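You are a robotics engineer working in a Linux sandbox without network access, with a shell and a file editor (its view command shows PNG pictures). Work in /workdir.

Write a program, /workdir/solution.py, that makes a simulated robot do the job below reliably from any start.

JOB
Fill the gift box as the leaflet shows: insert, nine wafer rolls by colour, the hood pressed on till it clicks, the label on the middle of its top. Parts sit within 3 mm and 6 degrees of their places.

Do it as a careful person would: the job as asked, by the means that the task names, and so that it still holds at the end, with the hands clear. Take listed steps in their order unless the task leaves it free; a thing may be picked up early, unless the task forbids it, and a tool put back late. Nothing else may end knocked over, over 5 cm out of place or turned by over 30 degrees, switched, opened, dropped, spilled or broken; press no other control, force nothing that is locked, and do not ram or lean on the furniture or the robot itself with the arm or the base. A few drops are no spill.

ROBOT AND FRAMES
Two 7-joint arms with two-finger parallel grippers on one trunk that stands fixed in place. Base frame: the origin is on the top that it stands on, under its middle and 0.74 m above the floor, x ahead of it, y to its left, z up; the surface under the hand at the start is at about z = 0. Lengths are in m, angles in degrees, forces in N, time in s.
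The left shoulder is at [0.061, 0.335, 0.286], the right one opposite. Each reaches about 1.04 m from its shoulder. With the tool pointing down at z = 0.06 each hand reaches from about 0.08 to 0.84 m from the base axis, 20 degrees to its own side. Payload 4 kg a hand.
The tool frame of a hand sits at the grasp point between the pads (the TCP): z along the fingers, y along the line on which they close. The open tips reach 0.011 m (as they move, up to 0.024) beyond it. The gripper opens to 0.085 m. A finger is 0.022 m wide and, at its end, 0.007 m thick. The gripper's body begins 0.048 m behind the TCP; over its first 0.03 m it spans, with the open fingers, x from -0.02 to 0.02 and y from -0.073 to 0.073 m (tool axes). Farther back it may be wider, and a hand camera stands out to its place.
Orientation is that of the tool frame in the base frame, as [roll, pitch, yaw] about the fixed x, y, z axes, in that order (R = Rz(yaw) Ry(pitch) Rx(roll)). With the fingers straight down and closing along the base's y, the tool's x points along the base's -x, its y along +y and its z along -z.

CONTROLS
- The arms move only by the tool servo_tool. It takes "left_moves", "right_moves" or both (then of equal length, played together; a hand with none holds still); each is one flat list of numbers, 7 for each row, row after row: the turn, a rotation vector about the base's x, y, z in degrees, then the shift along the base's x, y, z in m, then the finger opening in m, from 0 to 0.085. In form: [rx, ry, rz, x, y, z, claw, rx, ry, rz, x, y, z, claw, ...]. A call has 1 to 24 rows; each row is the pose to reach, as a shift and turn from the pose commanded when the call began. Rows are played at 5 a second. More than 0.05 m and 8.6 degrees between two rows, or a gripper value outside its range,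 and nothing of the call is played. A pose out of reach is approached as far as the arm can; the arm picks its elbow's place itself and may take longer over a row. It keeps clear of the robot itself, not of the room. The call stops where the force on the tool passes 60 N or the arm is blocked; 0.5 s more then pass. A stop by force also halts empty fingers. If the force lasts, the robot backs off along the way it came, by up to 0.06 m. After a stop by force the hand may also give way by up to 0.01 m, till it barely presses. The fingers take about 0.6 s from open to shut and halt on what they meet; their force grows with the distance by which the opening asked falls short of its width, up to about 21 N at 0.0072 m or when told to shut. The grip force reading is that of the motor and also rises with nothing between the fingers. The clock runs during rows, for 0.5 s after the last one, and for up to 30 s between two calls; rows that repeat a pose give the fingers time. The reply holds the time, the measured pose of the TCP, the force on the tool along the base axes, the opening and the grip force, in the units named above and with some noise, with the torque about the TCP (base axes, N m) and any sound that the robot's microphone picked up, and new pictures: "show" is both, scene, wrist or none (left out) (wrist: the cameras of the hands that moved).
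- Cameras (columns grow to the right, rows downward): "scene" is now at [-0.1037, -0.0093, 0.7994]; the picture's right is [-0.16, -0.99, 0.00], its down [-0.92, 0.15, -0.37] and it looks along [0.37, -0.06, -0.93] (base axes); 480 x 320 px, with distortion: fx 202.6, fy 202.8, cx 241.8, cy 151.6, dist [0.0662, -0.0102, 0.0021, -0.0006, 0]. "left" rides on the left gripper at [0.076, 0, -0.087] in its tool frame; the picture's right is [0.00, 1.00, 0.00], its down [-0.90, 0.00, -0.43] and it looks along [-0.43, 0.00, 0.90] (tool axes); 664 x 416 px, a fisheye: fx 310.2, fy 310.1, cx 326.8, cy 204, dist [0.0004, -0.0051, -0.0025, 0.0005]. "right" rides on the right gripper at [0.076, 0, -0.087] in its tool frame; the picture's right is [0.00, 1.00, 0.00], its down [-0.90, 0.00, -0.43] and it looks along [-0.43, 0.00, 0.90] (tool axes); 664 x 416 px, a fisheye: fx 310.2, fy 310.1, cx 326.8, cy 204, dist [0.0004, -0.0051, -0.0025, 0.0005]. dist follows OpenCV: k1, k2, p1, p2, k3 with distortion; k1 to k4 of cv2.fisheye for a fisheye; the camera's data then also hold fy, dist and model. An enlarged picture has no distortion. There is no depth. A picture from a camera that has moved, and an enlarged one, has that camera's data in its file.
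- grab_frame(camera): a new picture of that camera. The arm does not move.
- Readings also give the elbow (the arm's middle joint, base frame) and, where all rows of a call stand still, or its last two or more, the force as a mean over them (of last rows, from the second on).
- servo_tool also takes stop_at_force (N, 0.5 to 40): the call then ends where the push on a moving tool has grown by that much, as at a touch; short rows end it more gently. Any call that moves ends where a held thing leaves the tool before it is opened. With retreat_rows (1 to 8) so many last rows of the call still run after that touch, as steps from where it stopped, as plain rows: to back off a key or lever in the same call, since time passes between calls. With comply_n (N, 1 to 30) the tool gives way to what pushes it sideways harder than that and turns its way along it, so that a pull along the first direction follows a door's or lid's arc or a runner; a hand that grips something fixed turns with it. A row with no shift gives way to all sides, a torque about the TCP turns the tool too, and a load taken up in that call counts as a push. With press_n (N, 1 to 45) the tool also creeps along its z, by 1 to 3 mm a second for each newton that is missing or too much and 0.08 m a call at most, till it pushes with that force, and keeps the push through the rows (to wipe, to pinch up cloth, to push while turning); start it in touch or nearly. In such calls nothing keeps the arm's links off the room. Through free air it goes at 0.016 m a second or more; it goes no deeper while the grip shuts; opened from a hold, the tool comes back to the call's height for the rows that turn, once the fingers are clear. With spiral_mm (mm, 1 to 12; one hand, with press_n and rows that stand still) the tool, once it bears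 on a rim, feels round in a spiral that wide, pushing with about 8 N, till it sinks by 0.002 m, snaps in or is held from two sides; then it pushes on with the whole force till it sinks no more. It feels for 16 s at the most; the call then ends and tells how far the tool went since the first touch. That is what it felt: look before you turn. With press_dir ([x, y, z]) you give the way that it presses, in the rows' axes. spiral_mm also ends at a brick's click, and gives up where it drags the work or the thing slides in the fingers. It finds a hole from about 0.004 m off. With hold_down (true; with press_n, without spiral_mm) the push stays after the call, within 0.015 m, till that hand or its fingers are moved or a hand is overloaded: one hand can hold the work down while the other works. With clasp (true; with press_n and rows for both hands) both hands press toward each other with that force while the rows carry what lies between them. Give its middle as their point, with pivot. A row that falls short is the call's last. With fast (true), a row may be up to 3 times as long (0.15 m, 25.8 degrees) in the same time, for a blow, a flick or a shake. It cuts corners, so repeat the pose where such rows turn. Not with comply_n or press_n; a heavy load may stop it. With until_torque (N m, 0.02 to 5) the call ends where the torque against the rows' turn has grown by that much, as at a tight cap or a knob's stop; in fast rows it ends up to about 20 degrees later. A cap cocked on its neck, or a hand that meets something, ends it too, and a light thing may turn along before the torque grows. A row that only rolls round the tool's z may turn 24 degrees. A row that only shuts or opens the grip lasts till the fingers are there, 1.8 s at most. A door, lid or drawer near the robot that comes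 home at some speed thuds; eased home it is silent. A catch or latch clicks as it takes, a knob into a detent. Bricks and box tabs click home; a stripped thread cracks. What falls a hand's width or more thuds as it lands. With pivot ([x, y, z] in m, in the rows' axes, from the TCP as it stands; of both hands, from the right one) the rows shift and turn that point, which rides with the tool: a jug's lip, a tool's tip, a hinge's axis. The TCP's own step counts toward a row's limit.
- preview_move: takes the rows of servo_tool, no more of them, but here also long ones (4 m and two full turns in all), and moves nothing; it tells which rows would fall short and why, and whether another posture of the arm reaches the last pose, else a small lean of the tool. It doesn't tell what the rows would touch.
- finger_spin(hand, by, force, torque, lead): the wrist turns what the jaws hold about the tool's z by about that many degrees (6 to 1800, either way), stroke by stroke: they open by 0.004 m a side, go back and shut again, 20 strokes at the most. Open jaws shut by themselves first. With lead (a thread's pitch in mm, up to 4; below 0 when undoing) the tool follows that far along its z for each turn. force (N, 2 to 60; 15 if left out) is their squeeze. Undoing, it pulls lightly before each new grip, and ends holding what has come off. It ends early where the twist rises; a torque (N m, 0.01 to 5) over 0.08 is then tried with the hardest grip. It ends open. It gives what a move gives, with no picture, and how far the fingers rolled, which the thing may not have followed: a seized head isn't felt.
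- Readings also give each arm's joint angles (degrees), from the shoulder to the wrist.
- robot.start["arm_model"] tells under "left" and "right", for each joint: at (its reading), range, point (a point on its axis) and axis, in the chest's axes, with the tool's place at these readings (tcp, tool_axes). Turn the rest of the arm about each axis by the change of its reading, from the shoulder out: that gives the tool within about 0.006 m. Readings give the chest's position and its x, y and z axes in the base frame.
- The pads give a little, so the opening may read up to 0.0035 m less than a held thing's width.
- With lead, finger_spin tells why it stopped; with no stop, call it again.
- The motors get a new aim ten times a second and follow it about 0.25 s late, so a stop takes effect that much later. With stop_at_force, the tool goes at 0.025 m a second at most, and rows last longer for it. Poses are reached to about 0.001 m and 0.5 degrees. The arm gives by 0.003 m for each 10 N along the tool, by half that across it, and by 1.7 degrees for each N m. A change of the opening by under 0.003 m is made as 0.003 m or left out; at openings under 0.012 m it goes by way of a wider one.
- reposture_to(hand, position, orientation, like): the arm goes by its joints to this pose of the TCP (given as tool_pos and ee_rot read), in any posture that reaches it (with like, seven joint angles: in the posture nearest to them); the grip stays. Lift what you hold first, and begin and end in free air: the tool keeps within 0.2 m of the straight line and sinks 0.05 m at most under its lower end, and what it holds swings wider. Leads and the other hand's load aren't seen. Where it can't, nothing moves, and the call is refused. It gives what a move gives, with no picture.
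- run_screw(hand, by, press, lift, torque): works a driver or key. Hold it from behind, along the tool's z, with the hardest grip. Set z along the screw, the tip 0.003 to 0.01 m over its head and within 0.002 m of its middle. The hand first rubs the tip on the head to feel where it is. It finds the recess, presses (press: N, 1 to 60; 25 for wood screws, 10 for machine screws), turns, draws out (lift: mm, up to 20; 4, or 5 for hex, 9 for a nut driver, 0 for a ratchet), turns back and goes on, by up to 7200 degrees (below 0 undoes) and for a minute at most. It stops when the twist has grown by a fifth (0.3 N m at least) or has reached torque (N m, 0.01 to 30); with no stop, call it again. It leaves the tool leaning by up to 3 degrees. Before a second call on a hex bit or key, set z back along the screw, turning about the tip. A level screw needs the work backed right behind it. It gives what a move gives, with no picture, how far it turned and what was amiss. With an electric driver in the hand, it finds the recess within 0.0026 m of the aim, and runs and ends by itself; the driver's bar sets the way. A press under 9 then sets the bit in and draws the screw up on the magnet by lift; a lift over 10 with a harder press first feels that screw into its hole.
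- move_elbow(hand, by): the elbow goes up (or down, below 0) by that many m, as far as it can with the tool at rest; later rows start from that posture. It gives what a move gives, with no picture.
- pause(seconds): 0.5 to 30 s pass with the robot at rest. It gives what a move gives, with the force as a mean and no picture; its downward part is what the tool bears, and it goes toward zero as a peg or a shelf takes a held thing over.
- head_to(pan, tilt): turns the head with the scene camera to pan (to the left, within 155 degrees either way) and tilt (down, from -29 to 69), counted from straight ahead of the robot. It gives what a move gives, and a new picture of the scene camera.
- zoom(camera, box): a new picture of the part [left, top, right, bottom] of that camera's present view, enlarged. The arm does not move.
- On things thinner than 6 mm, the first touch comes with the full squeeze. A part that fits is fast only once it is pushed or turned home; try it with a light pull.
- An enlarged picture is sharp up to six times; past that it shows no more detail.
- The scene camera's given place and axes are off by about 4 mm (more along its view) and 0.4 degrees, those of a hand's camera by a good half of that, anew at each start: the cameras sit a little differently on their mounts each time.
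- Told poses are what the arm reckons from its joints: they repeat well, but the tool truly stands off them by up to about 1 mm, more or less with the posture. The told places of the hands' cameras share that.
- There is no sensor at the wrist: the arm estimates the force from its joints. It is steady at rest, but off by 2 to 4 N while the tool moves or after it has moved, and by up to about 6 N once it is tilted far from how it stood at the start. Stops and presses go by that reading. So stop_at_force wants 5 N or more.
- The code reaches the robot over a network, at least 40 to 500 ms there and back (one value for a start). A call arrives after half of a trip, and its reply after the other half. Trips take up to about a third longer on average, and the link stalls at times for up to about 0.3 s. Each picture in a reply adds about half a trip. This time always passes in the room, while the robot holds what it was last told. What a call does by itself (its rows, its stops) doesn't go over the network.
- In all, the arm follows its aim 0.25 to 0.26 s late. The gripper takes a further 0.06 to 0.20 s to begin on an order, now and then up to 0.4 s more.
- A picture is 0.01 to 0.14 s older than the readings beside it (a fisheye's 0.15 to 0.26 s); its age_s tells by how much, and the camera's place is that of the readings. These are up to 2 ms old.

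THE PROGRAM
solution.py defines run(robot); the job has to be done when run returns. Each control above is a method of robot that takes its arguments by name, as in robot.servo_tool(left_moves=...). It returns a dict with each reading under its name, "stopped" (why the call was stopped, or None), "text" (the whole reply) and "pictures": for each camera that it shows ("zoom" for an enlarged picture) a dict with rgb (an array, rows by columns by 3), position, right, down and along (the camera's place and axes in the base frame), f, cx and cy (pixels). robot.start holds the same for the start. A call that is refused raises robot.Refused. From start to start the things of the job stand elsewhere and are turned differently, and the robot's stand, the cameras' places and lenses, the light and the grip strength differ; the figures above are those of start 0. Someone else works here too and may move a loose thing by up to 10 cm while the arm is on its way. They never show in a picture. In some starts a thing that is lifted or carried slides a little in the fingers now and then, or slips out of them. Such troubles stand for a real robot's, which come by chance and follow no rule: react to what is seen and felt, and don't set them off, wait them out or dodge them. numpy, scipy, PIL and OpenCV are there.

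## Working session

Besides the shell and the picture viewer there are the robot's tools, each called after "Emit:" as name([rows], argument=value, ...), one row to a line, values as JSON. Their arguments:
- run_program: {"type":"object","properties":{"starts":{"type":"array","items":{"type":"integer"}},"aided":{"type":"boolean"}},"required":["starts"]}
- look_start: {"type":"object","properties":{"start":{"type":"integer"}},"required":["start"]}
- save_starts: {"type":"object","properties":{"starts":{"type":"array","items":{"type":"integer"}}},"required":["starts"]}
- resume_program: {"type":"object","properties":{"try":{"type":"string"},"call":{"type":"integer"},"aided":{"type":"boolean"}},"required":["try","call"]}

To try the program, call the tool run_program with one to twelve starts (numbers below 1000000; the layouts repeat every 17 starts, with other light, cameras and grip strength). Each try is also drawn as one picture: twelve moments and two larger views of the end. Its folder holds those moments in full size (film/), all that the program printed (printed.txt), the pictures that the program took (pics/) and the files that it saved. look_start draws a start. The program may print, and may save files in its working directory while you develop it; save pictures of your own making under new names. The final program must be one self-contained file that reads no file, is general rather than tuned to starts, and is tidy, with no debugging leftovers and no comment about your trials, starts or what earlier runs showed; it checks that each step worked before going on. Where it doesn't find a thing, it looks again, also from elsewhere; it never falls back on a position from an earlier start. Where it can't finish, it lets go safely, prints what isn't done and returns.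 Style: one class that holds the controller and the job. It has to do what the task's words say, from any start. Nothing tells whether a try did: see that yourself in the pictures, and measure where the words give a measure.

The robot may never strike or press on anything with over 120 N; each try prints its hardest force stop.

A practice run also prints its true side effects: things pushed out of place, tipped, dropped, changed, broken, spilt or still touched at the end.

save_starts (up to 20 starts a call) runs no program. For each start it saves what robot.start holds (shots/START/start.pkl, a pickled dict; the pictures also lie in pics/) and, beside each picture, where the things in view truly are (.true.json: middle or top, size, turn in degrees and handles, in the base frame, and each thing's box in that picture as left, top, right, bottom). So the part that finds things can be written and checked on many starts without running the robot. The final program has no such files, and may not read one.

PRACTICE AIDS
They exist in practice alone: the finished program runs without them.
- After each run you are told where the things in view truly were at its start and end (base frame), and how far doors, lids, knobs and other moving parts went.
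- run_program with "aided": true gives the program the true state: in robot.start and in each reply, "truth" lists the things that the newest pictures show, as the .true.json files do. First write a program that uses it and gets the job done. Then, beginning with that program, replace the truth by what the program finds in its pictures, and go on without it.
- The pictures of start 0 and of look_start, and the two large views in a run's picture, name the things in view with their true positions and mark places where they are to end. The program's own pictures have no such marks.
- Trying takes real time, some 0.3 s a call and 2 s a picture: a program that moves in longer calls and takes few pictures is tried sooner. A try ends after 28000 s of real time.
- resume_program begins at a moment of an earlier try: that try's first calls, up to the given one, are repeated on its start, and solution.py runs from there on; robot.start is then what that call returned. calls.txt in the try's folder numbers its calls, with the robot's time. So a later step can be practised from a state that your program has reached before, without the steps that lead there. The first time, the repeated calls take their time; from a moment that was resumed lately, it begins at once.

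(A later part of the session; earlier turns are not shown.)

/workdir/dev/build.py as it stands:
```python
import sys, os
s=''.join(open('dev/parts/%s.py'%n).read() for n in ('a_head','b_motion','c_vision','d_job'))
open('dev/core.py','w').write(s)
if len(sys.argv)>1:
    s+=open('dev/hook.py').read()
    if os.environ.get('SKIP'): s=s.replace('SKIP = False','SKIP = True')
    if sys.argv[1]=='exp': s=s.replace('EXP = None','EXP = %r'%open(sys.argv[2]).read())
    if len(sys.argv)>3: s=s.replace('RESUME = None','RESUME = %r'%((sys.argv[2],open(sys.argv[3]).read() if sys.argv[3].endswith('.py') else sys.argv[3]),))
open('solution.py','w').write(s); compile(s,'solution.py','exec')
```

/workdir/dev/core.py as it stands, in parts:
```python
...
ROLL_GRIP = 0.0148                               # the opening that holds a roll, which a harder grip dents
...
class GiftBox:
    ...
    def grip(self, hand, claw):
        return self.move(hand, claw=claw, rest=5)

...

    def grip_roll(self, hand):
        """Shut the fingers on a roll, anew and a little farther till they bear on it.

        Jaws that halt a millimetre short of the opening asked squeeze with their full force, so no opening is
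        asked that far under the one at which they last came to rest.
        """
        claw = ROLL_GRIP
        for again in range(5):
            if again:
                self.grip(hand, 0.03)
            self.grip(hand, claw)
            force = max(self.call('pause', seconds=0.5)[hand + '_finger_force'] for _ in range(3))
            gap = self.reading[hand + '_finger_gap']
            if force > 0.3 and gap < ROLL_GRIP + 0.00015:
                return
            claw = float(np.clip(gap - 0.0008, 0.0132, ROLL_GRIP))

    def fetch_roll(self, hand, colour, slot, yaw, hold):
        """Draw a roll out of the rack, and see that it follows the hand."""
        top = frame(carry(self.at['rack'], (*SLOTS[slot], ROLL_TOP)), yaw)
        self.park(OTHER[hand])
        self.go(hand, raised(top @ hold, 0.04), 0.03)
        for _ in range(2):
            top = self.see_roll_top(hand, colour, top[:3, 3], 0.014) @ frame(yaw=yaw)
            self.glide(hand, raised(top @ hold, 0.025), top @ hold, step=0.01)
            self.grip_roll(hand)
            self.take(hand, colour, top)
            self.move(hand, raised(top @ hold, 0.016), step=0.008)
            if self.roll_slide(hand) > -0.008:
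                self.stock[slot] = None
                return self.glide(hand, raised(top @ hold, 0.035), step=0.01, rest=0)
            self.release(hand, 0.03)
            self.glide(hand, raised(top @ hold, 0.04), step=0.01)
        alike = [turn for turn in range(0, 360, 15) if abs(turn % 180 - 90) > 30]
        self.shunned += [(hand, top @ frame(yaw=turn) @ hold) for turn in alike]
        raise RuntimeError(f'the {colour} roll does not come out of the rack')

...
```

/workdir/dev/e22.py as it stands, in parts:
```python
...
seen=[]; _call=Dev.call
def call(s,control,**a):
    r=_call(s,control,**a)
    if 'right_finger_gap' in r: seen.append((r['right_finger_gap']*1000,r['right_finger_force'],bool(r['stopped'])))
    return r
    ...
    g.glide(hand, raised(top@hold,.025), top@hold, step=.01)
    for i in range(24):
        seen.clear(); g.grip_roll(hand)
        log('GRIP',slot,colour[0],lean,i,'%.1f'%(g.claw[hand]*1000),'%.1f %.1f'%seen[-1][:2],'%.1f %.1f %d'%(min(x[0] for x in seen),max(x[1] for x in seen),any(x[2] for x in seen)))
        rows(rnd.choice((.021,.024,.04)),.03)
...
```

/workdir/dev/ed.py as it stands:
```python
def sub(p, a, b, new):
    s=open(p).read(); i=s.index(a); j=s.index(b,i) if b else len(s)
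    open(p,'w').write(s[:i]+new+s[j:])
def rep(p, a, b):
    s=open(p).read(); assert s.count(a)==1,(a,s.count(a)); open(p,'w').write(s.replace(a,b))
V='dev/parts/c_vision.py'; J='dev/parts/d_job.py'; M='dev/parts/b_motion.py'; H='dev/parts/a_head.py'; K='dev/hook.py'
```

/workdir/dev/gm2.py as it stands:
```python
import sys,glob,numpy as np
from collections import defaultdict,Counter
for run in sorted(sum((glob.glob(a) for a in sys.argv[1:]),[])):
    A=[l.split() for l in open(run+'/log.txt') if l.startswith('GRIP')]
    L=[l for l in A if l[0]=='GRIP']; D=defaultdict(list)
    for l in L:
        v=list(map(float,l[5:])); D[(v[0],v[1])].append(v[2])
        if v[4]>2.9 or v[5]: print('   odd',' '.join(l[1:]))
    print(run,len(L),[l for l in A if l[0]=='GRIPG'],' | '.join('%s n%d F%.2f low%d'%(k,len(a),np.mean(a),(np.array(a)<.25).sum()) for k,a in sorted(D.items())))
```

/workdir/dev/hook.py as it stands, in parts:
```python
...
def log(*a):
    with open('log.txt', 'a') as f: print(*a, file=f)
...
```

```bash
cd /workdir; f(){ sed -E 's/\] \[[^]]*\] F \[[^]]*\]/]/; s/\{.seconds.*//' | grep -v "^       err\|fit roll top" | cut -c1-125 | awk '/ pau r /{printf " (%s %s)", $(NF-1), $NF; next} {printf "\n%s", $0}'; }; n=$(grep -n "not in the hand" runs/097_start2026/log.txt | head -1 | cut -d: -f1); sed -n "515,$((n+14))p" runs/097_start2026/log.txt | f; echo; echo ==== 2035;  n=$(grep -n "does not come out" runs/097_start2035/log.txt | head -1 | cut -d: -f1); sed -n "$((n-75)),$((n))p" runs/097_start2035/log.txt | f | grep -v "g 30\.\|g 29\." | head -16
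```

```text
  #349 620s ser l [269.7, 510.3, 349.8] g 29.9 0.1   
  #350 628s rep l [216.6, -24.5, 310.0] g 29.9 0.1 [61, 24, -2, 77, -3, 95, -19]  
  #351 634s rep l [167.2, -322.0, 150.1] g 29.9 0.0 [75, 50, 0, 59, -14, 64, -114]  
  #352 636s ser l [167.2, -322.2, 140.5] g 29.9 0.0   
  z353 search pink 0.48 [165.5 -319.5 90.0|0.0 0.0 0.0]
  #354 638s ser l [168.1, -316.7, 100.6] g 29.9 0.1   
  #355 641s ser l [168.1, -316.8, 100.8] g 15.0 0.1    (84.7 0.0) (84.7 0.0) (84.7 0.0)
  #359 647s ser l [168.1, -316.8, 100.8] g 29.9 0.1   
  #360 649s ser l [168.1, -316.8, 100.8] g 14.3 0.6    (84.7 0.0) (84.7 0.0) (84.7 0.1)
  #364 654s ser l [168.4, -316.7, 116.9] g 14.3 0.7   
  z365 stays 0.0
  #366 656s ser l [168.2, -316.7, 135.5] g 14.3 0.3   
> sink_roll #366 ['left', 5, -90]
  #367 658s ser l [168.8, -316.3, 221.5] g 14.3 0.7   
  #368 662s rep l [232.3, 77.8, 226.4] g 13.9 0.0 [69, 27, -1, 96, 15, 88, -60]  
  #369 670s rep l [197.0, -60.1, 221.0] g 13.9 0.0 [80, 17, 0, 104, 16, 56, 90]  
  #370 672s ser l [197.0, -60.2, 221.0] g 13.9 0.0   
  z371 fit pink 0.13 [202.6 -61.4 207.6|-0.0 9.3 -0.9] d [0.1 -1.1 0.5|0.1 -0.1 -0.0] 
! sink_roll: the roll is not in the hand as it should be
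! place_roll: the roll is not in the hand as it should be
  T trouble  base [212, -74, 10] yaw -91.0 tilt 0 z [0, 20] | nsert [212, -74, 19] yaw 90.0 tilt 0 z [4, 34] |  roll [224, -1
! place_rolls: the roll is not in the hand as it should be
> let_go #372 []
  z373 fit pink 0.32 [202.7 -61.1 207.3|-0.0 11.2 -0.9] d [0.0 -0.7 0.2|0.1 0.3 0.0] 
  #374 676s ser l [196.7, -60.2, 222.0] g 25.8 0.0   
> survey #374 []
  #375 682s rep l [269.8, 510.5, 349.6] g 25.8 0.0 [-37, -4, 2, 103, 0, 81, 0]  
  #376 683s ser l [270.0, 510.4, 349.5] g 25.8 0.0   
  z378 search rack 0.88 [217.0 -276.0 0.0|0.0 0.0 -90.0]
  z381 search rack 0.89 [217.0 -276.0 0.0|0.0 0.0 -90.0]
  z378 search insert 0.80 [212.5 -76.5 4.0|0.0 0.0 90.0]
  z382 search insert 0.79 [211.0 -76.5 4.0|0.0 0.0 89.0]
==== 2035

  z243 search chocolate 0.78 [264.2 -120.5 90.0|0.0 0.0 0.0]
  #245 418s ser r [263.7, -120.3, 99.8] g 15.3 0.8    (15.3 0.7) (15.3 1.0) (15.3 1.0)
  #250 425s ser r [263.7, -120.3, 99.8] g 15.3 0.2    (15.3 0.5) (15.3 0.0) (15.3 0.0)
  #255 432s ser r [263.7, -120.3, 99.8] g 15.3 0.4    (15.3 0.1) (15.3 0.3) (15.3 0.1)
  #260 439s ser r [263.7, -120.3, 99.8] g 15.3 0.0    (15.3 0.0) (15.3 0.0) (15.3 0.1)
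  #265 446s ser r [263.7, -120.3, 99.8] g 15.3 0.0    (15.3 0.1) (15.3 0.0) (15.3 0.1)
  #269 451s ser r [263.6, -119.9, 115.8] g 15.3 0.0   
  z270 stays -16.0
  z273 search chocolate 0.79 [263.2 -120.0 90.0|0.0 0.0 0.0]
  #275 458s ser r [262.9, -120.1, 100.0] g 15.3 0.0    (15.3 0.1) (15.3 0.1) (15.3 0.1)
  #280 465s ser r [262.9, -120.1, 100.1] g 15.3 0.0    (15.3 0.0) (15.3 0.0) (15.3 0.0)
  #285 472s ser r [262.9, -120.1, 100.1] g 15.3 0.0    (15.3 0.0) (15.3 0.1) (15.3 0.0)
  #290 478s ser r [262.9, -120.1, 100.1] g 15.3 0.0    (15.3 0.1) (15.3 0.0) (15.3 0.1)
  #295 485s ser r [262.9, -120.1, 100.1] g 15.3 0.1    (15.3 0.1) (15.3 0.0) (15.3 0.0)
  #299 490s ser r [263.0, -119.2, 115.8] g 15.3 0.0   
```

```bash
cd /workdir; cat > /tmp/ed3.py <<'E'
exec(open('dev/ed.py').read())
sub(J,"    def grip_roll(self, hand):","    def fetch_roll(",'''    def grip_roll(self, hand):
        """Shut the fingers on a roll, again and again till they bear on it with about a newton.

        The jaws come to rest a little differently each time. Where they halt a millimetre short of the opening
        asked, they squeeze with their full force, so less is asked only of jaws that were seen to have room.
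        """
        claw = ROLL_GRIP
        for again in range(6):
            if again:
                self.grip(hand, 0.03)
            self.grip(hand, claw)
            force = np.mean([self.call('pause', seconds=0.5)[hand + '_finger_force'] for _ in range(4)])
            gap = self.reading[hand + '_finger_gap']
            if force > 0.65:
                return
            if force < 0.22:
                claw -= 0.0004
            elif gap > ROLL_GRIP + 0.00015:
                claw = float(np.clip(gap - 0.0008, ROLL_GRIP - 0.0004, ROLL_GRIP))

''')
E
python /tmp/ed3.py; python - <<'E'
s=open('dev/e22.py').read()
s=s.replace("range(24)","range(14)").replace("'%.1f %.1f'%seen[-1][:2]","'%.1f %.2f'%(seen[-1][0],np.mean([x[1] for x in seen[-4:]]))").replace("any(x[2] for x in seen)))","any(x[2] for x in seen)),(len(seen)+1)//6)")
open('dev/e22.py','w').write(s)
s=open('dev/gm2.py').read()
s=s.replace("for k,a in sorted(D.items())))","for k,a in sorted(D.items())),'tries',sorted(Counter(l[-1] for l in L).items()))").replace("<.25","<.65")
open('dev/gm2.py','w').write(s)
E
python dev/build.py exp dev/e22.py
```

```text
(no output)
```

Emit:
run_program(starts=[2026,2035,57,48,63], aided=true)

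```text
start 2026: the program ran to its end; ended at 1522 s after 985 calls; force stops 0; side effects: none; picture: runs/098_start2026/film.png
truly, at the start (base frame, m): gift box base middle [0.212, -0.076, 0.01], turned -91.0 degrees; holed insert middle [0.136, 0.199, 0.015], turned -96.0 degrees; pink wafer roll middle [0.165, -0.218, 0.048], turned -90.0 degrees; pink wafer roll middle [0.165, -0.27, 0.048], turned -90.0 degrees; pink wafer roll middle [0.165, -0.322, 0.048], turned -90.0 degrees; pink wafer roll middle [0.215, -0.218, 0.048], turned -90.0 degrees; chocolate wafer roll middle [0.215, -0.27, 0.048], turned -90.0 degrees; chocolate wafer roll middle [0.215, -0.322, 0.048], turned -90.0 degrees; green wafer roll middle [0.265, -0.218, 0.048], turned -90.0 degrees; green wafer roll middle [0.265, -0.27, 0.048], turned -90.0 degrees; green wafer roll middle [0.265, -0.322, 0.048], turned -90.0 degrees; gift label middle [0.298, 0.011, 0.046], turned -74.0 degrees; clear hood middle [0.263, 0.188, 0.043], turned -85.0 degrees; leaflet middle [0.521, -0.157, 0.133], turned -85.0 degrees; label block middle [0.323, 0.018, 0.023], turned -74.0 degrees; roll rack middle [0.215, -0.27, 0.015], turned -90.0 degrees
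truly, at the end (base frame, m): gift box base middle [0.212, -0.076, 0.01], turned -91.0 degrees; holed insert middle [0.136, 0.199, 0.015], turned -96.0 degrees; pink wafer roll middle [0.166, -0.218, 0.048], turned -91.0 degrees; pink wafer roll middle [0.165, -0.27, 0.048], turned -90.0 degrees; pink wafer roll middle [0.165, -0.322, 0.048], turned -90.0 degrees; pink wafer roll middle [0.214, -0.217, 0.048], turned -87.0 degrees; chocolate wafer roll middle [0.215, -0.269, 0.048], turned -90.0 degrees; chocolate wafer roll middle [0.215, -0.321, 0.048], turned -91.0 degrees; green wafer roll middle [0.265, -0.219, 0.048], turned -89.0 degrees; green wafer roll middle [0.265, -0.269, 0.048], turned -89.0 degrees; green wafer roll middle [0.266, -0.321, 0.048], turned -91.0 degrees; gift label middle [0.298, 0.011, 0.046], turned -74.0 degrees; clear hood middle [0.263, 0.188, 0.043], turned -85.0 degrees; roll rack middle [0.215, -0.27, 0.015], turned -90.0 degrees; leaflet middle [0.521, -0.157, 0.133], turned -85.0 degrees; tea towel middle [0.174, 0.52, 0.023], its own corners [[0.236, 0.621, 0.034], [0.122, 0.603, 0.001], [0.167, 0.472, 0.058], [0.27, 0.456, 0.005]], 26% lying open

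start 2035: the program ran to its end; ended at 1696 s after 1294 calls; force stops 0; side effects: none; picture: runs/098_start2035/film.png
truly, at the start (base frame, m): gift box base middle [0.241, 0.054, 0.01], turned 10.0 degrees; holed insert middle [0.18, 0.302, 0.015], turned -87.0 degrees; pink wafer roll middle [0.215, -0.068, 0.048], turned -90.0 degrees; pink wafer roll middle [0.215, -0.12, 0.048], turned -90.0 degrees; pink wafer roll middle [0.215, -0.172, 0.048], turned -90.0 degrees; pink wafer roll middle [0.265, -0.068, 0.048], turned -90.0 degrees; chocolate wafer roll middle [0.265, -0.12, 0.048], turned -90.0 degrees; chocolate wafer roll middle [0.265, -0.172, 0.048], turned -90.0 degrees; green wafer roll middle [0.315, -0.068, 0.048], turned -90.0 degrees; green wafer roll middle [0.315, -0.12, 0.048], turned -90.0 degrees; green wafer roll middle [0.315, -0.172, 0.048], turned -90.0 degrees; gift label middle [0.387, 0.157, 0.046], turned -103.0 degrees; clear hood middle [0.334, 0.293, 0.043], turned -36.0 degrees; leaflet middle [0.585, 0.195, 0.133], turned -88.0 degrees; label block middle [0.412, 0.151, 0.023], turned -103.0 degrees; roll rack middle [0.265, -0.12, 0.015], turned -90.0 degrees
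truly, at the end (base frame, m): gift box base middle [0.241, 0.054, 0.01], turned 10.0 degrees; holed insert middle [0.18, 0.302, 0.015], turned -87.0 degrees; pink wafer roll middle [0.215, -0.069, 0.048], turned -89.0 degrees; pink wafer roll middle [0.216, -0.121, 0.048], turned -91.0 degrees; pink wafer roll middle [0.214, -0.171, 0.048], turned -90.0 degrees; pink wafer roll middle [0.265, -0.068, 0.048], turned -90.0 degrees; chocolate wafer roll middle [0.265, -0.12, 0.048], turned -90.0 degrees; chocolate wafer roll middle [0.266, -0.172, 0.048], turned -89.0 degrees; green wafer roll middle [0.315, -0.069, 0.048], turned -90.0 degrees; green wafer roll middle [0.315, -0.12, 0.048], turned -89.0 degrees; green wafer roll middle [0.315, -0.172, 0.048], turned -91.0 degrees; gift label middle [0.387, 0.157, 0.046], turned -103.0 degrees; clear hood middle [0.334, 0.293, 0.043], turned -36.0 degrees; roll rack middle [0.265, -0.12, 0.015], turned -90.0 degrees; label block middle [0.412, 0.151, 0.023], turned -103.0 degrees; tea towel middle [0.224, 0.67, 0.023], its own corners [[0.286, 0.771, 0.034], [0.172, 0.753, 0.001], [0.217, 0.622, 0.058], [0.32, 0.606, 0.005]], 26% lying open

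start 57: the program ran to its end; ended at 2017 s after 1189 calls; force stops 0; side effects: none; picture: runs/098_start57/film.png
truly, at the start (base frame, m): gift box base middle [0.229, -0.049, 0.01], turned -75.0 degrees; holed insert middle [0.14, 0.191, 0.015], turned -68.0 degrees; pink wafer roll middle [0.16, -0.216, 0.048], turned -88.0 degrees; pink wafer roll middle [0.162, -0.268, 0.048], turned -88.0 degrees; pink wafer roll middle [0.163, -0.32, 0.048], turned -88.0 degrees; pink wafer roll middle [0.21, -0.215, 0.048], turned -88.0 degrees; chocolate wafer roll middle [0.212, -0.267, 0.048], turned -88.0 degrees; chocolate wafer roll middle [0.213, -0.319, 0.048], turned -88.0 degrees; green wafer roll middle [0.26, -0.213, 0.048], turned -88.0 degrees; green wafer roll middle [0.262, -0.265, 0.048], turned -88.0 degrees; green wafer roll middle [0.263, -0.317, 0.048], turned -88.0 degrees; gift label middle [0.331, 0.059, 0.046], turned -99.0 degrees; clear hood middle [0.279, 0.232, 0.043], turned -96.0 degrees; leaflet middle [0.528, -0.085, 0.133], turned -86.0 degrees; label block middle [0.357, 0.055, 0.023], turned -99.0 degrees; roll rack middle [0.212, -0.267, 0.015], turned -88.0 degrees
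truly, at the end (base frame, m): gift box base middle [0.229, -0.049, 0.01], turned -75.0 degrees; holed insert middle [0.14, 0.191, 0.015], turned -68.0 degrees; pink wafer roll middle [0.159, -0.216, 0.048], turned -90.0 degrees; pink wafer roll middle [0.162, -0.268, 0.048], turned -88.0 degrees; pink wafer roll middle [0.163, -0.32, 0.048], turned -88.0 degrees; pink wafer roll middle [0.21, -0.215, 0.048], turned -87.0 degrees; chocolate wafer roll middle [0.211, -0.267, 0.048], turned -90.0 degrees; chocolate wafer roll middle [0.213, -0.318, 0.048], turned -88.0 degrees; green wafer roll middle [0.26, -0.213, 0.048], turned -88.0 degrees; green wafer roll middle [0.261, -0.265, 0.048], turned -88.0 degrees; green wafer roll middle [0.263, -0.317, 0.048], turned -88.0 degrees; gift label middle [0.331, 0.059, 0.046], turned -99.0 degrees; clear hood middle [0.279, 0.232, 0.043], turned -96.0 degrees; roll rack middle [0.212, -0.267, 0.015], turned -88.0 degrees; tea towel middle [0.174, 0.52, 0.023], its own corners [[0.236, 0.621, 0.034], [0.122, 0.603, 0.001], [0.167, 0.472, 0.058], [0.27, 0.456, 0.005]], 26% lying open; leaflet middle [0.528, -0.085, 0.133], turned -86.0 degrees

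start 48: the program ran to its end; ended at 1676 s after 1143 calls; force stops 0; side effects: none; picture: runs/098_start48/film.png
truly, at the start (base frame, m): gift box base middle [0.32, 0.041, 0.01], turned -10.0 degrees; holed insert middle [0.243, 0.205, 0.015], turned -96.0 degrees; pink wafer roll middle [0.261, -0.17, 0.048], turned -89.0 degrees; pink wafer roll middle [0.262, -0.222, 0.048], turned -89.0 degrees; pink wafer roll middle [0.262, -0.274, 0.048], turned -89.0 degrees; pink wafer roll middle [0.311, -0.169, 0.048], turned -89.0 degrees; chocolate wafer roll middle [0.312, -0.221, 0.048], turned -89.0 degrees; chocolate wafer roll middle [0.312, -0.273, 0.048], turned -89.0 degrees; green wafer roll middle [0.361, -0.169, 0.048], turned -89.0 degrees; green wafer roll middle [0.362, -0.221, 0.048], turned -89.0 degrees; green wafer roll middle [0.362, -0.273, 0.048], turned -89.0 degrees; gift label middle [0.433, 0.047, 0.046], turned -91.0 degrees; clear hood middle [0.356, 0.249, 0.043], turned -93.0 degrees; label block middle [0.459, 0.046, 0.023], turned -91.0 degrees; roll rack middle [0.312, -0.221, 0.015], turned -89.0 degrees; leaflet middle [0.608, -0.006, 0.133], turned -91.0 degrees
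truly, at the end (base frame, m): gift box base middle [0.32, 0.041, 0.01], turned -10.0 degrees; holed insert middle [0.243, 0.205, 0.015], turned -96.0 degrees; pink wafer roll middle [0.261, -0.171, 0.048], turned -87.0 degrees; pink wafer roll middle [0.261, -0.221, 0.048], turned -86.0 degrees; pink wafer roll middle [0.262, -0.273, 0.048], turned -91.0 degrees; pink wafer roll middle [0.312, -0.168, 0.048], turned -89.0 degrees; chocolate wafer roll middle [0.312, -0.22, 0.048], turned -90.0 degrees; chocolate wafer roll middle [0.313, -0.274, 0.048], turned -89.0 degrees; green wafer roll middle [0.362, -0.168, 0.048], turned -88.0 degrees; green wafer roll middle [0.361, -0.221, 0.048], turned -87.0 degrees; green wafer roll middle [0.364, -0.272, 0.048], turned -89.0 degrees; gift label middle [0.433, 0.047, 0.046], turned -91.0 degrees; clear hood middle [0.356, 0.249, 0.043], turned -93.0 degrees; roll rack middle [0.312, -0.221, 0.015], turned -89.0 degrees; tea towel middle [0.274, 0.57, 0.023], its own corners [[0.336, 0.671, 0.034], [0.222, 0.653, 0.001], [0.267, 0.522, 0.058], [0.37, 0.506, 0.005]], 26% lying open; label block middle [0.459, 0.046, 0.023], turned -91.0 degrees

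start 63: the program ran to its end; ended at 1811 s after 1270 calls; force stops 0; side effects: none; picture: runs/098_start63/film.png
truly, at the start (base frame, m): gift box base middle [0.241, 0.054, 0.01], turned 10.0 degrees; holed insert middle [0.18, 0.302, 0.015], turned -87.0 degrees; pink wafer roll middle [0.215, -0.068, 0.048], turned -90.0 degrees; pink wafer roll middle [0.215, -0.12, 0.048], turned -90.0 degrees; pink wafer roll middle [0.215, -0.172, 0.048], turned -90.0 degrees; pink wafer roll middle [0.265, -0.068, 0.048], turned -90.0 degrees; chocolate wafer roll middle [0.265, -0.12, 0.048], turned -90.0 degrees; chocolate wafer roll middle [0.265, -0.172, 0.048], turned -90.0 degrees; green wafer roll middle [0.315, -0.068, 0.048], turned -90.0 degrees; green wafer roll middle [0.315, -0.12, 0.048], turned -90.0 degrees; green wafer roll middle [0.315, -0.172, 0.048], turned -90.0 degrees; gift label middle [0.387, 0.157, 0.046], turned -103.0 degrees; clear hood middle [0.334, 0.293, 0.043], turned -36.0 degrees; leaflet middle [0.585, 0.195, 0.133], turned -88.0 degrees; label block middle [0.412, 0.151, 0.023], turned -103.0 degrees; roll rack middle [0.265, -0.12, 0.015], turned -90.0 degrees
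truly, at the end (base frame, m): gift box base middle [0.241, 0.054, 0.01], turned 10.0 degrees; holed insert middle [0.18, 0.302, 0.015], turned -87.0 degrees; pink wafer roll middle [0.215, -0.068, 0.048], turned -90.0 degrees; pink wafer roll middle [0.215, -0.12, 0.048], turned -90.0 degrees; pink wafer roll middle [0.215, -0.172, 0.048], turned -90.0 degrees; pink wafer roll middle [0.265, -0.068, 0.048], turned -90.0 degrees; chocolate wafer roll middle [0.265, -0.119, 0.048], turned -90.0 degrees; chocolate wafer roll middle [0.265, -0.172, 0.048], turned -90.0 degrees; green wafer roll middle [0.315, -0.068, 0.048], turned -90.0 degrees; green wafer roll middle [0.315, -0.12, 0.048], turned -90.0 degrees; green wafer roll middle [0.315, -0.172, 0.048], turned -90.0 degrees; gift label middle [0.387, 0.157, 0.046], turned -103.0 degrees; clear hood middle [0.334, 0.293, 0.043], turned -36.0 degrees; roll rack middle [0.265, -0.12, 0.015], turned -90.0 degrees; label block middle [0.412, 0.151, 0.023], turned -103.0 degrees; tea towel middle [0.224, 0.67, 0.023], its own corners [[0.286, 0.771, 0.034], [0.172, 0.753, 0.001], [0.217, 0.622, 0.058], [0.32, 0.606, 0.005]], 26% lying open
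```

```bash
cd /workdir; python dev/gm2.py 'runs/098_*' | cut -c1-520
```

```text
runs/098_start2026 98 [['GRIPG', '23.2']] (14.1, 14.3) n4 F1.13 low0 | (14.4, 14.3) n2 F1.01 low0 | (14.5, 15.0) n30 F1.32 low0 | (14.5, 15.3) n3 F0.75 low0 | (14.8, 15.0) n18 F1.15 low0 | (14.8, 15.3) n38 F0.82 low0 | (14.8, 15.6) n3 F0.79 low0 tries [('1', 50), ('2', 43), ('3', 5)]
runs/098_start2035 126 [['GRIPG', '35.5']] (14.1, 14.3) n15 F1.24 low0 | (14.4, 14.3) n4 F1.01 low0 | (14.4, 15.0) n2 F0.86 low0 | (14.5, 15.0) n23 F1.54 low0 | (14.5, 15.3) n1 F0.73 low0 | (14.8, 15.0) n42 F1.05 low0 | (14.8, 15.3) n39 F0.92 low0 tries [('1', 81), ('2', 28), ('3', 8), ('4', 6), ('5', 3)]
runs/098_start48 126 [['GRIPG', '33.2']] (14.4, 14.3) n11 F1.20 low0 | (14.4, 14.7) n32 F1.52 low0 | (14.8, 14.7) n50 F1.01 low0 | (14.8, 15.0) n33 F0.82 low0 tries [('1', 80), ('2', 43), ('3', 3)]
   odd 0 p 20 6 14.4 14.4 0.82 14.4 1.4 1 3
runs/098_start57 98 [['GRIPG', '17.5']] (14.0, 14.4) n5 F0.82 low0 | (14.0, 14.8) n1 F0.43 low1 | (14.4, 14.4) n4 F0.91 low0 | (14.4, 14.8) n47 F1.02 low0 | (14.8, 14.8) n11 F0.86 low0 | (14.8, 15.2) n29 F0.78 low0 | (14.8, 15.6) n1 F0.78 low0 tries [('1', 35), ('2', 53), ('3', 3), ('4', 1), ('5', 5), ('6', 1)]
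runs/098_start63 126 [['GRIPG', '19.3']] (14.4, 14.5) n11 F0.96 low0 | (14.4, 14.7) n54 F1.12 low0 | (14.4, 15.1) n1 F0.78 low0 | (14.7, 14.7) n3 F0.86 low0 | (14.8, 14.7) n2 F1.11 low0 | (14.8, 15.1) n53 F0.86 low0 | (14.8, 15.5) n2 F0.72 low0 tries [('1', 57), ('2', 68), ('3', 1)]
```

```bash
cd /workdir; f(){ sed -E 's/\{.seconds.*//' | grep -v "^       err\|fit roll top\| pau r " | cut -c1-185; }; n=$(grep -n "out of reach" runs/097_start2031/log.txt | head -1 | cut -d: -f1); sed -n "$((n-16)),$((n+3))p" runs/097_start2031/log.txt | f; echo ==== 2035;  n=$(grep -n "^! .*left the tool" runs/097_start2035/log.txt | head -1 | cut -d: -f1); sed -n "$((n-10)),$((n+10))p" runs/097_start2035/log.txt | f
```

```text
==== 2035
  #45 103s ser r [181.9, 244.7, 81.1] [-180.0, 7.9, -86.8] F [-0.1, -0.3, 0.5] g 61.2 0.1   
  #46 106s ser r [182.7, 244.2, 40.9] [-179.9, 8.3, -87.2] F [0.8, 0.3, -0.7] g 61.2 0.2 {'stop_at_force': 10}  
  #47 107s ser r [181.7, 244.5, 41.3] [-179.9, 8.3, -87.2] F [0.5, -0.1, 0.5] g 46.2 8.9   
  #48 109s ser r [181.9, 244.4, 62.0] [-179.9, 8.3, -87.2] F [0.7, -0.7, -0.9] g 46.2 8.6   
> aim_part #48 ['right', 0]
  #49 110s ser r [181.8, 244.4, 164.8] [-179.9, 8.3, -87.2] F [0.6, -0.8, 0.3] g 44.5 0.0  STOP stopped in row 5 (right hand): the held thing left the tool; 
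! aim_part: the right hand did not get through: stopped in row 5 (right hand): the held thing left the tool; the commanded pose is now the measured one
! place_insert: the right hand did not get through: stopped in row 5 (right hand): the held thing left the tool; the commanded pose is now the measured one
  T trouble  base [241, 54, 10] yaw 10.0 tilt 0 z [0, 20] | nsert [180, 285, 15] yaw -88.0 tilt 0 z [0, 30] |  roll [215, -68, 48] yaw -90.0 tilt 0 z [5, 90] |  roll [215, -120, 48] yaw
> let_go #50 []
  #51 112s ser r [181.8, 244.5, 165.0] [-179.9, 8.3, -87.2] F [0.1, -0.3, 0.4] g 56.4 0.0   
> survey #51 []
  #52 121s rep r [319.7, -339.7, 350.1] [180.0, -0.2, -0.1] F [0.0, -0.2, -0.5] g 56.4 0.2 [1, -7, 3, 105, 0, 81, 1]  
  #53 122s ser r [320.0, -339.6, 350.2] [-180.0, 0.3, -0.1] F [0.6, -0.5, 0.4] g 56.4 0.1   
  z55 search rack 0.90 [262.0 -114.0 0.0|0.0 0.0 -90.0]
  z58 search rack 0.92 [262.0 -111.0 0.0|0.0 0.0 -89.0]sed: invalid option -- '1'
Usage: sed [OPTION]... {script-only-if-no-other-script} [input-file]...

  -n, --quiet, --silent
                 suppress automatic printing of pattern space
      --debug
                 annotate program execution
  -e script, --expression=script
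                 add the script to the commands to be executed
  -f script-file, --file=script-file
                 add the contents of script-file to the commands to be executed
  --follow-symlinks
                 follow symlinks when processing in place
  -i[SUFFIX], --in-place[=SUFFIX]
                 edit files in place (makes backup if SUFFIX supplied)
  -l N, --line-length=N
                 specify the desired line-wrap length for the 'l' command
  --posix
                 disable all GNU extensions.
  -E, -r, --regexp-extended
                 use extended regular expressions in the script
                 (for portability use POSIX -E).
  -s, --separate
                 consider files as separate rather than as a single,
                 continuous long stream.
      --sandbox
                 operate in sandbox mode (disable e/r/w commands).
  -u, --unbuffered
                 load minimal amounts of data from the input files and flush
                 the output buffers more often
  -z, --null-data
                 separate lines by NUL characters
      --help     display this help and exit
      --version  output version information and exit

If no -e, --expression, -f, or --file option is given, then the first
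non-option argument is taken as the sed script to interpret.  All
remaining arguments are names of input files; if no input files are
specified, then the standard input is read.

GNU sed home page: <https://www.gnu.org/software/sed/>.
General help using GNU software: <https://www.gnu.org/gethelp/>.
```

```bash
cd /workdir; f(){ sed -E 's/\{.seconds.*//' | grep -v "fit roll top\| pau r " | cut -c1-175; }; n=$(grep -n "^! .*did not get" runs/097_start2031/log.txt | head -1 | cut -d: -f1); sed -n "$((n-22)),$((n+2))p" runs/097_start2031/log.txt | f
```

```text
       err [-0.1 0.2 0.2|-0.2 0.0 0.1]
  #432 761s ser r [319.8, -340.2, 350.2] [-180.0, 0.0, 0.2] F [0.7, 0.2, 1.2] g 16.3 0.0   
  #433 767s rep r [409.3, -136.6, 163.0] [110.0, -0.1, 174.6] F [-0.7, -0.9, -0.6] g 16.3 0.1 [-16, 45, 0, 127, -76, 71, -96]  
  #434 768s ser r [409.1, -136.5, 163.1] [110.0, -0.1, 174.6] F [-0.4, -0.9, -0.8] g 16.3 0.0   
       err [-0.1 0.3 -0.1|0.0 0.1 0.1]
  z435 search label 0.52 [423.1 18.5 46.3|0.0 0.0 -5.5]
  z435 fit label 0.80 [424.2 16.9 46.3|0.0 0.0 -5.5] d [1.3 -1.5 0.0|0.0 0.0 -0.0] 
  z435 fit label 0.80 [424.2 16.9 46.3|0.0 0.0 -5.5] d [0.3 1.0 0.0|0.0 0.0 -0.0] 
  #436 772s ser r [418.0, -45.8, 55.5] [109.9, 0.4, 174.3] F [-1.0, 0.8, 0.1] g 16.3 0.1   
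       err [-0.2 0.4 -0.5|0.1 -0.4 -0.2]
  #437 775s ser r [421.4, -18.3, 55.1] [109.8, -0.2, 174.7] F [-1.0, -6.1, -0.4] g 16.3 0.1 {'stop_at_force': 10}  
       err [0.4 -2.0 -0.9|0.2 0.2 0.2]
  #438 777s ser r [421.0, -17.5, 56.0] [109.7, -0.1, 174.8] F [0.2, -4.3, 2.6] g 0.3 32.8   
  #439 778s ser r [420.6, -16.5, 57.5] [110.0, -4.8, 172.7] F [-1.0, -5.4, 0.7] g 1.7 33.3   
       err [-0.4 -0.2 -1.6|-0.0 -0.8 0.2]
  #440 780s ser r [422.9, -17.5, 57.6] [110.2, 4.3, 175.9] F [2.0, -5.7, -2.2] g 0.3 32.9   
       err [1.9 -1.2 -1.5|-0.0 1.3 -0.7]
  #441 782s ser r [421.3, -17.9, 66.9] [109.6, 0.2, 174.8] F [-1.3, -3.7, -7.6] g 0.3 32.3   
       err [0.3 -1.6 -5.1|0.4 -0.2 0.3]
  #442 785s ser r [409.8, -133.4, 81.7] [110.7, 0.0, 174.7] F [0.6, 0.9, 0.5] g 0.3 32.5   
       err [0.2 2.4 5.7|-0.7 0.1 0.2]
  T  label [414, -98, 73] yaw -3.0 tilt 2 z [68, 77] |  hood [241, 13, 53] yaw 17.0 tilt 0 z [10, 96]
! fetch_label: the right hand did not get through: out of reach
! place_label: the right hand did not get through: out of reach
  T trouble  base [241, 13, 10] yaw 17.0 tilt 0 z [0, 20] | nsert [241, 14, 19] yaw -163.0 tilt 0 z [4, 34] |  roll [260, 7, 47] yaw -89.0 tilt 0 z [4, 89] |  roll [300, 45, 4
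```

```bash
cd /workdir; python - <<'E'
import re,glob
rows=[]
for run in sorted(glob.glob('runs/04[2-9]_*')+glob.glob('runs/05[0-2]_*')+glob.glob('runs/097_*')):
    try: L=open(run+'/log.txt').read().split('\n')
    except OSError: continue
    idx=[i for i,l in enumerate(L) if l.startswith('> fetch_label')]
    if not idx: continue
    calls=[]
    for i in range(idx[0],len(L)):
        l=L[i]
        if l.startswith(('> return_block','! fetch_label')): break
        m=re.match(r'  #\d+ +\d+s ser (\w) \[(.*?)\] \[(.*?)\] F \[(.*?)\] g ([\d.]+) ([\d.]+)',l)
        if m:
            e=re.match(r'       err \[(\S+) (\S+) (\S+)\|',L[i+1])
            calls.append((float(m[5]),float(m[6]),eval(m[4]),[float(x) for x in e.groups()] if e else None))
    k=[i for i,c in enumerate(calls) if c[0]<3 and c[1]>8]
    if len(k)<3: continue
    app=calls[k[0]-1]; lift=calls[k[-2]]; back=calls[k[-1]]
    rows.append('%s G%.0f app%.1f n%d gaps %s liftF%.1f ez%s backez%s'%(run[5:].replace('_start',':'),calls[k[0]][1],(app[2][0]**2+app[2][1]**2)**.5,len(k)-3,[calls[i][0] for i in k[1:-2]][-4:],lift[2][2]-back[2][2],lift[3] and lift[3][2],back[3] and back[3][2]))
print('\n'.join(rows))
E
```

```text
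042:29 G35 app0.9 n32 gaps [0.0, 0.0, 0.0, 0.0] liftF-0.8 ez-3.9 backez-0.1
042:30 G28 app1.3 n33 gaps [0.0, 0.0, 0.0, 0.0] liftF0.6 ez-4.8 backez-0.1
042:31 G21 app2.1 n33 gaps [0.0, 0.0, 0.0, 0.0] liftF-1.0 ez-3.2 backez0.2
042:32 G19 app1.1 n34 gaps [0.0, 0.0, 0.0, 0.0] liftF-0.3 ez-3.7 backez0.2
042:33 G19 app1.9 n33 gaps [0.0, 0.0, 0.0, 0.0] liftF0.1 ez-3.8 backez0.6
042:34 G26 app2.2 n33 gaps [0.0, 0.0, 0.0, 0.0] liftF0.1 ez-2.8 backez-1.1
042:35 G28 app1.3 n32 gaps [0.0, 0.0, 0.0, 0.0] liftF0.7 ez-5.7 backez0.0
042:37 G30 app1.6 n32 gaps [0.0, 0.0, 0.0, 0.0] liftF1.0 ez-3.1 backez-0.0
042:38 G25 app0.9 n38 gaps [0.0, 0.0, 0.0, 0.0] liftF-0.2 ez-4.4 backez-0.4
042:39 G24 app1.7 n33 gaps [0.0, 0.0, 0.0, 0.0] liftF-0.2 ez-3.9 backez-0.7
042:40 G20 app2.0 n34 gaps [0.0, 0.0, 0.0, 0.0] liftF-1.4 ez-3.5 backez-0.9
048:1008 G24 app2.4 n33 gaps [0.0, 0.0, 0.0, 0.0] liftF0.1 ez-4.3 backez-0.2
048:1015 G27 app2.2 n37 gaps [0.0, 0.0, 0.0, 0.0] liftF1.3 ez-5.4 backez0.0
048:1026 G25 app1.5 n37 gaps [0.0, 0.0, 0.0, 0.0] liftF0.8 ez-3.5 backez-0.2
048:1031 G32 app1.1 n32 gaps [0.0, 0.0, 0.0, 0.0] liftF-0.5 ez-3.6 backez0.1
048:1032 G23 app2.8 n30 gaps [0.0, 0.0, 0.0, 0.0] liftF1.0 ezNone backez0.1
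048:1044 G28 app1.8 n32 gaps [0.0, 0.0, 0.0, 0.0] liftF-1.4 ez-3.9 backez-0.4
048:1063 G22 app2.1 n34 gaps [0.0, 0.0, 0.0, 0.0] liftF0.8 ez-4.0 backez-0.1
048:1075 G27 app0.3 n32 gaps [0.0, 0.0, 0.0, 0.0] liftF0.0 ez-3.5 backez-0.4
048:1082 G26 app3.2 n33 gaps [0.0, 0.0, 0.0, 0.0] liftF-1.3 ez-3.5 backez-0.3
048:1094 G21 app1.1 n34 gaps [0.0, 0.0, 0.0, 0.0] liftF-0.4 ez-3.3 backez-0.4
048:1097 G28 app0.2 n32 gaps [0.0, 0.0, 0.0, 0.0] liftF-0.8 ez-4.7 backez0.3
048:36 G24 app0.5 n33 gaps [0.0, 0.0, 0.0, 0.0] liftF0.5 ez-3.5 backez0.1
050:1008 G25 app2.9 n34 gaps [0.0, 0.0, 0.0, 0.0] liftF0.5 ez-5.1 backez0.2
050:1032 G24 app3.7 n34 gaps [0.0, 0.0, 0.0, 0.0] liftF-1.3 ez-3.6 backez0.1
050:1044 G30 app1.2 n33 gaps [0.0, 0.0, 0.0, 0.0] liftF0.6 ez-4.0 backez-0.1
050:1094 G18 app1.1 n11 gaps [1.5, 2.0, 2.7, 2.7] liftF2.3 ez-1.3 backez-1.0
050:1097 G26 app1.3 n38 gaps [0.0, 0.0, 0.0, 0.0] liftF-0.2 ez-4.0 backez0.2
050:37 G30 app2.5 n94 gaps [0.0, 0.0, 0.0, 0.0] liftF0.0 ez-0.3 backez-0.1
050:41 G20 app0.2 n34 gaps [0.0, 0.0, 0.0, 0.0] liftF1.2 ez-4.6 backez0.1
050:42 G30 app1.2 n33 gaps [0.0, 0.0, 0.0, 0.0] liftF1.7 ez-4.2 backez-0.5
050:44 G33 app1.2 n33 gaps [0.0, 0.0, 0.0, 0.0] liftF-0.9 ez-4.8 backez0.7
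050:45 G33 app1.6 n33 gaps [0.0, 0.0, 0.0, 0.0] liftF2.6 ez-4.9 backez0.5
050:46 G34 app0.8 n33 gaps [0.0, 0.0, 0.0, 0.0] liftF0.2 ez-3.8 backez0.1
050:47 G23 app0.9 n35 gaps [0.0, 0.0, 0.0, 0.0] liftF0.6 ez-3.4 backez0.2
051:37 G26 app2.5 n42 gaps [0.0, 0.0, 0.0, 0.0] liftF0.2 ez0.2 backez0.1
051:48 G30 app0.7 n35 gaps [0.0, 0.0, 0.0, 0.0] liftF-1.7 ez-0.1 backez0.1
051:49 G30 app0.5 n35 gaps [0.0, 0.0, 0.0, 0.0] liftF-0.4 ez-0.4 backez0.1
051:50 G29 app1.4 n36 gaps [0.0, 0.0, 0.0, 0.0] liftF0.4 ez-0.4 backez0.0
051:51 G24 app2.7 n37 gaps [0.0, 0.0, 0.0, 0.0] liftF-0.2 ez-0.1 backez-0.2
051:52 G17 app0.4 n37 gaps [0.0, 0.0, 0.0, 0.0] liftF-0.2 ez-0.0 backez-0.2
051:53 G18 app0.2 n36 gaps [0.0, 0.0, 0.0, 0.0] liftF0.2 ez0.2 backez0.3
051:54 G36 app0.5 n28 gaps [0.4, 0.4, 0.0, 0.0] liftF1.0 ez-0.3 backez-0.1
051:55 G24 app1.4 n38 gaps [0.0, 0.0, 0.0, 0.0] liftF-1.1 ez0.0 backez0.2
051:56 G26 app1.1 n36 gaps [0.0, 0.0, 0.0, 0.0] liftF-0.6 ez0.3 backez-0.4
051:57 G16 app0.4 n37 gaps [0.0, 0.0, 0.0, 0.0] liftF-0.2 ez0.0 backez-0.0
051:58 G31 app1.7 n35 gaps [0.0, 0.0, 0.0, 0.0] liftF-3.7 ez-0.5 backez0.3
052:54 G35 app1.3 n35 gaps [0.0, 0.0, 0.0, 0.0] liftF-0.5 ez0.1 backez-0.4
052:59 G28 app1.5 n36 gaps [0.0, 0.0, 0.0, 0.0] liftF-0.1 ez0.1 backez-0.0
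052:61 G19 app1.7 n37 gaps [0.0, 0.0, 0.0, 0.0] liftF-1.2 ez0.1 backez-0.2
052:62 G19 app1.2 n47 gaps [0.0, 0.0, 0.0, 0.0] liftF-1.2 ez-0.3 backez0.3
052:63 G19 app1.7 n44 gaps [0.0, 0.0, 0.0, 0.0] liftF0.2 ez-0.1 backez-0.5
052:64 G29 app0.5 n36 gaps [0.0, 0.0, 0.0, 0.0] liftF-0.2 ez0.5 backez-0.1
052:65 G19 app1.5 n47 gaps [0.0, 0.0, 0.0, 0.0] liftF-0.3 ez-0.1 backez-0.2
052:66 G24 app0.1 n37 gaps [0.0, 0.0, 0.0, 0.0] liftF-1.1 ez-0.1 backez0.1
052:67 G29 app2.5 n38 gaps [0.0, 0.0, 0.0, 0.0] liftF-0.2 ez-0.2 backez-0.1
052:68 G36 app0.4 n36 gaps [0.0, 0.0, 0.0, 0.0] liftF0.6 ez-0.1 backez0.3
052:69 G32 app1.5 n35 gaps [0.0, 0.0, 0.0, 0.0] liftF0.7 ez0.1 backez0.1
052:70 G20 app2.0 n37 gaps [0.0, 0.0, 0.0, 0.0] liftF-1.2 ez-0.0 backez-0.1
097:2031 G28 app1.1 n3 gaps [0.3, 1.7, 0.3] liftF-8.1 ez-5.1 backez5.7
097:2035 G33 app0.9 n36 gaps [0.0, 0.0, 0.0, 0.0] liftF-1.6 ez0.3 backez0.3
```

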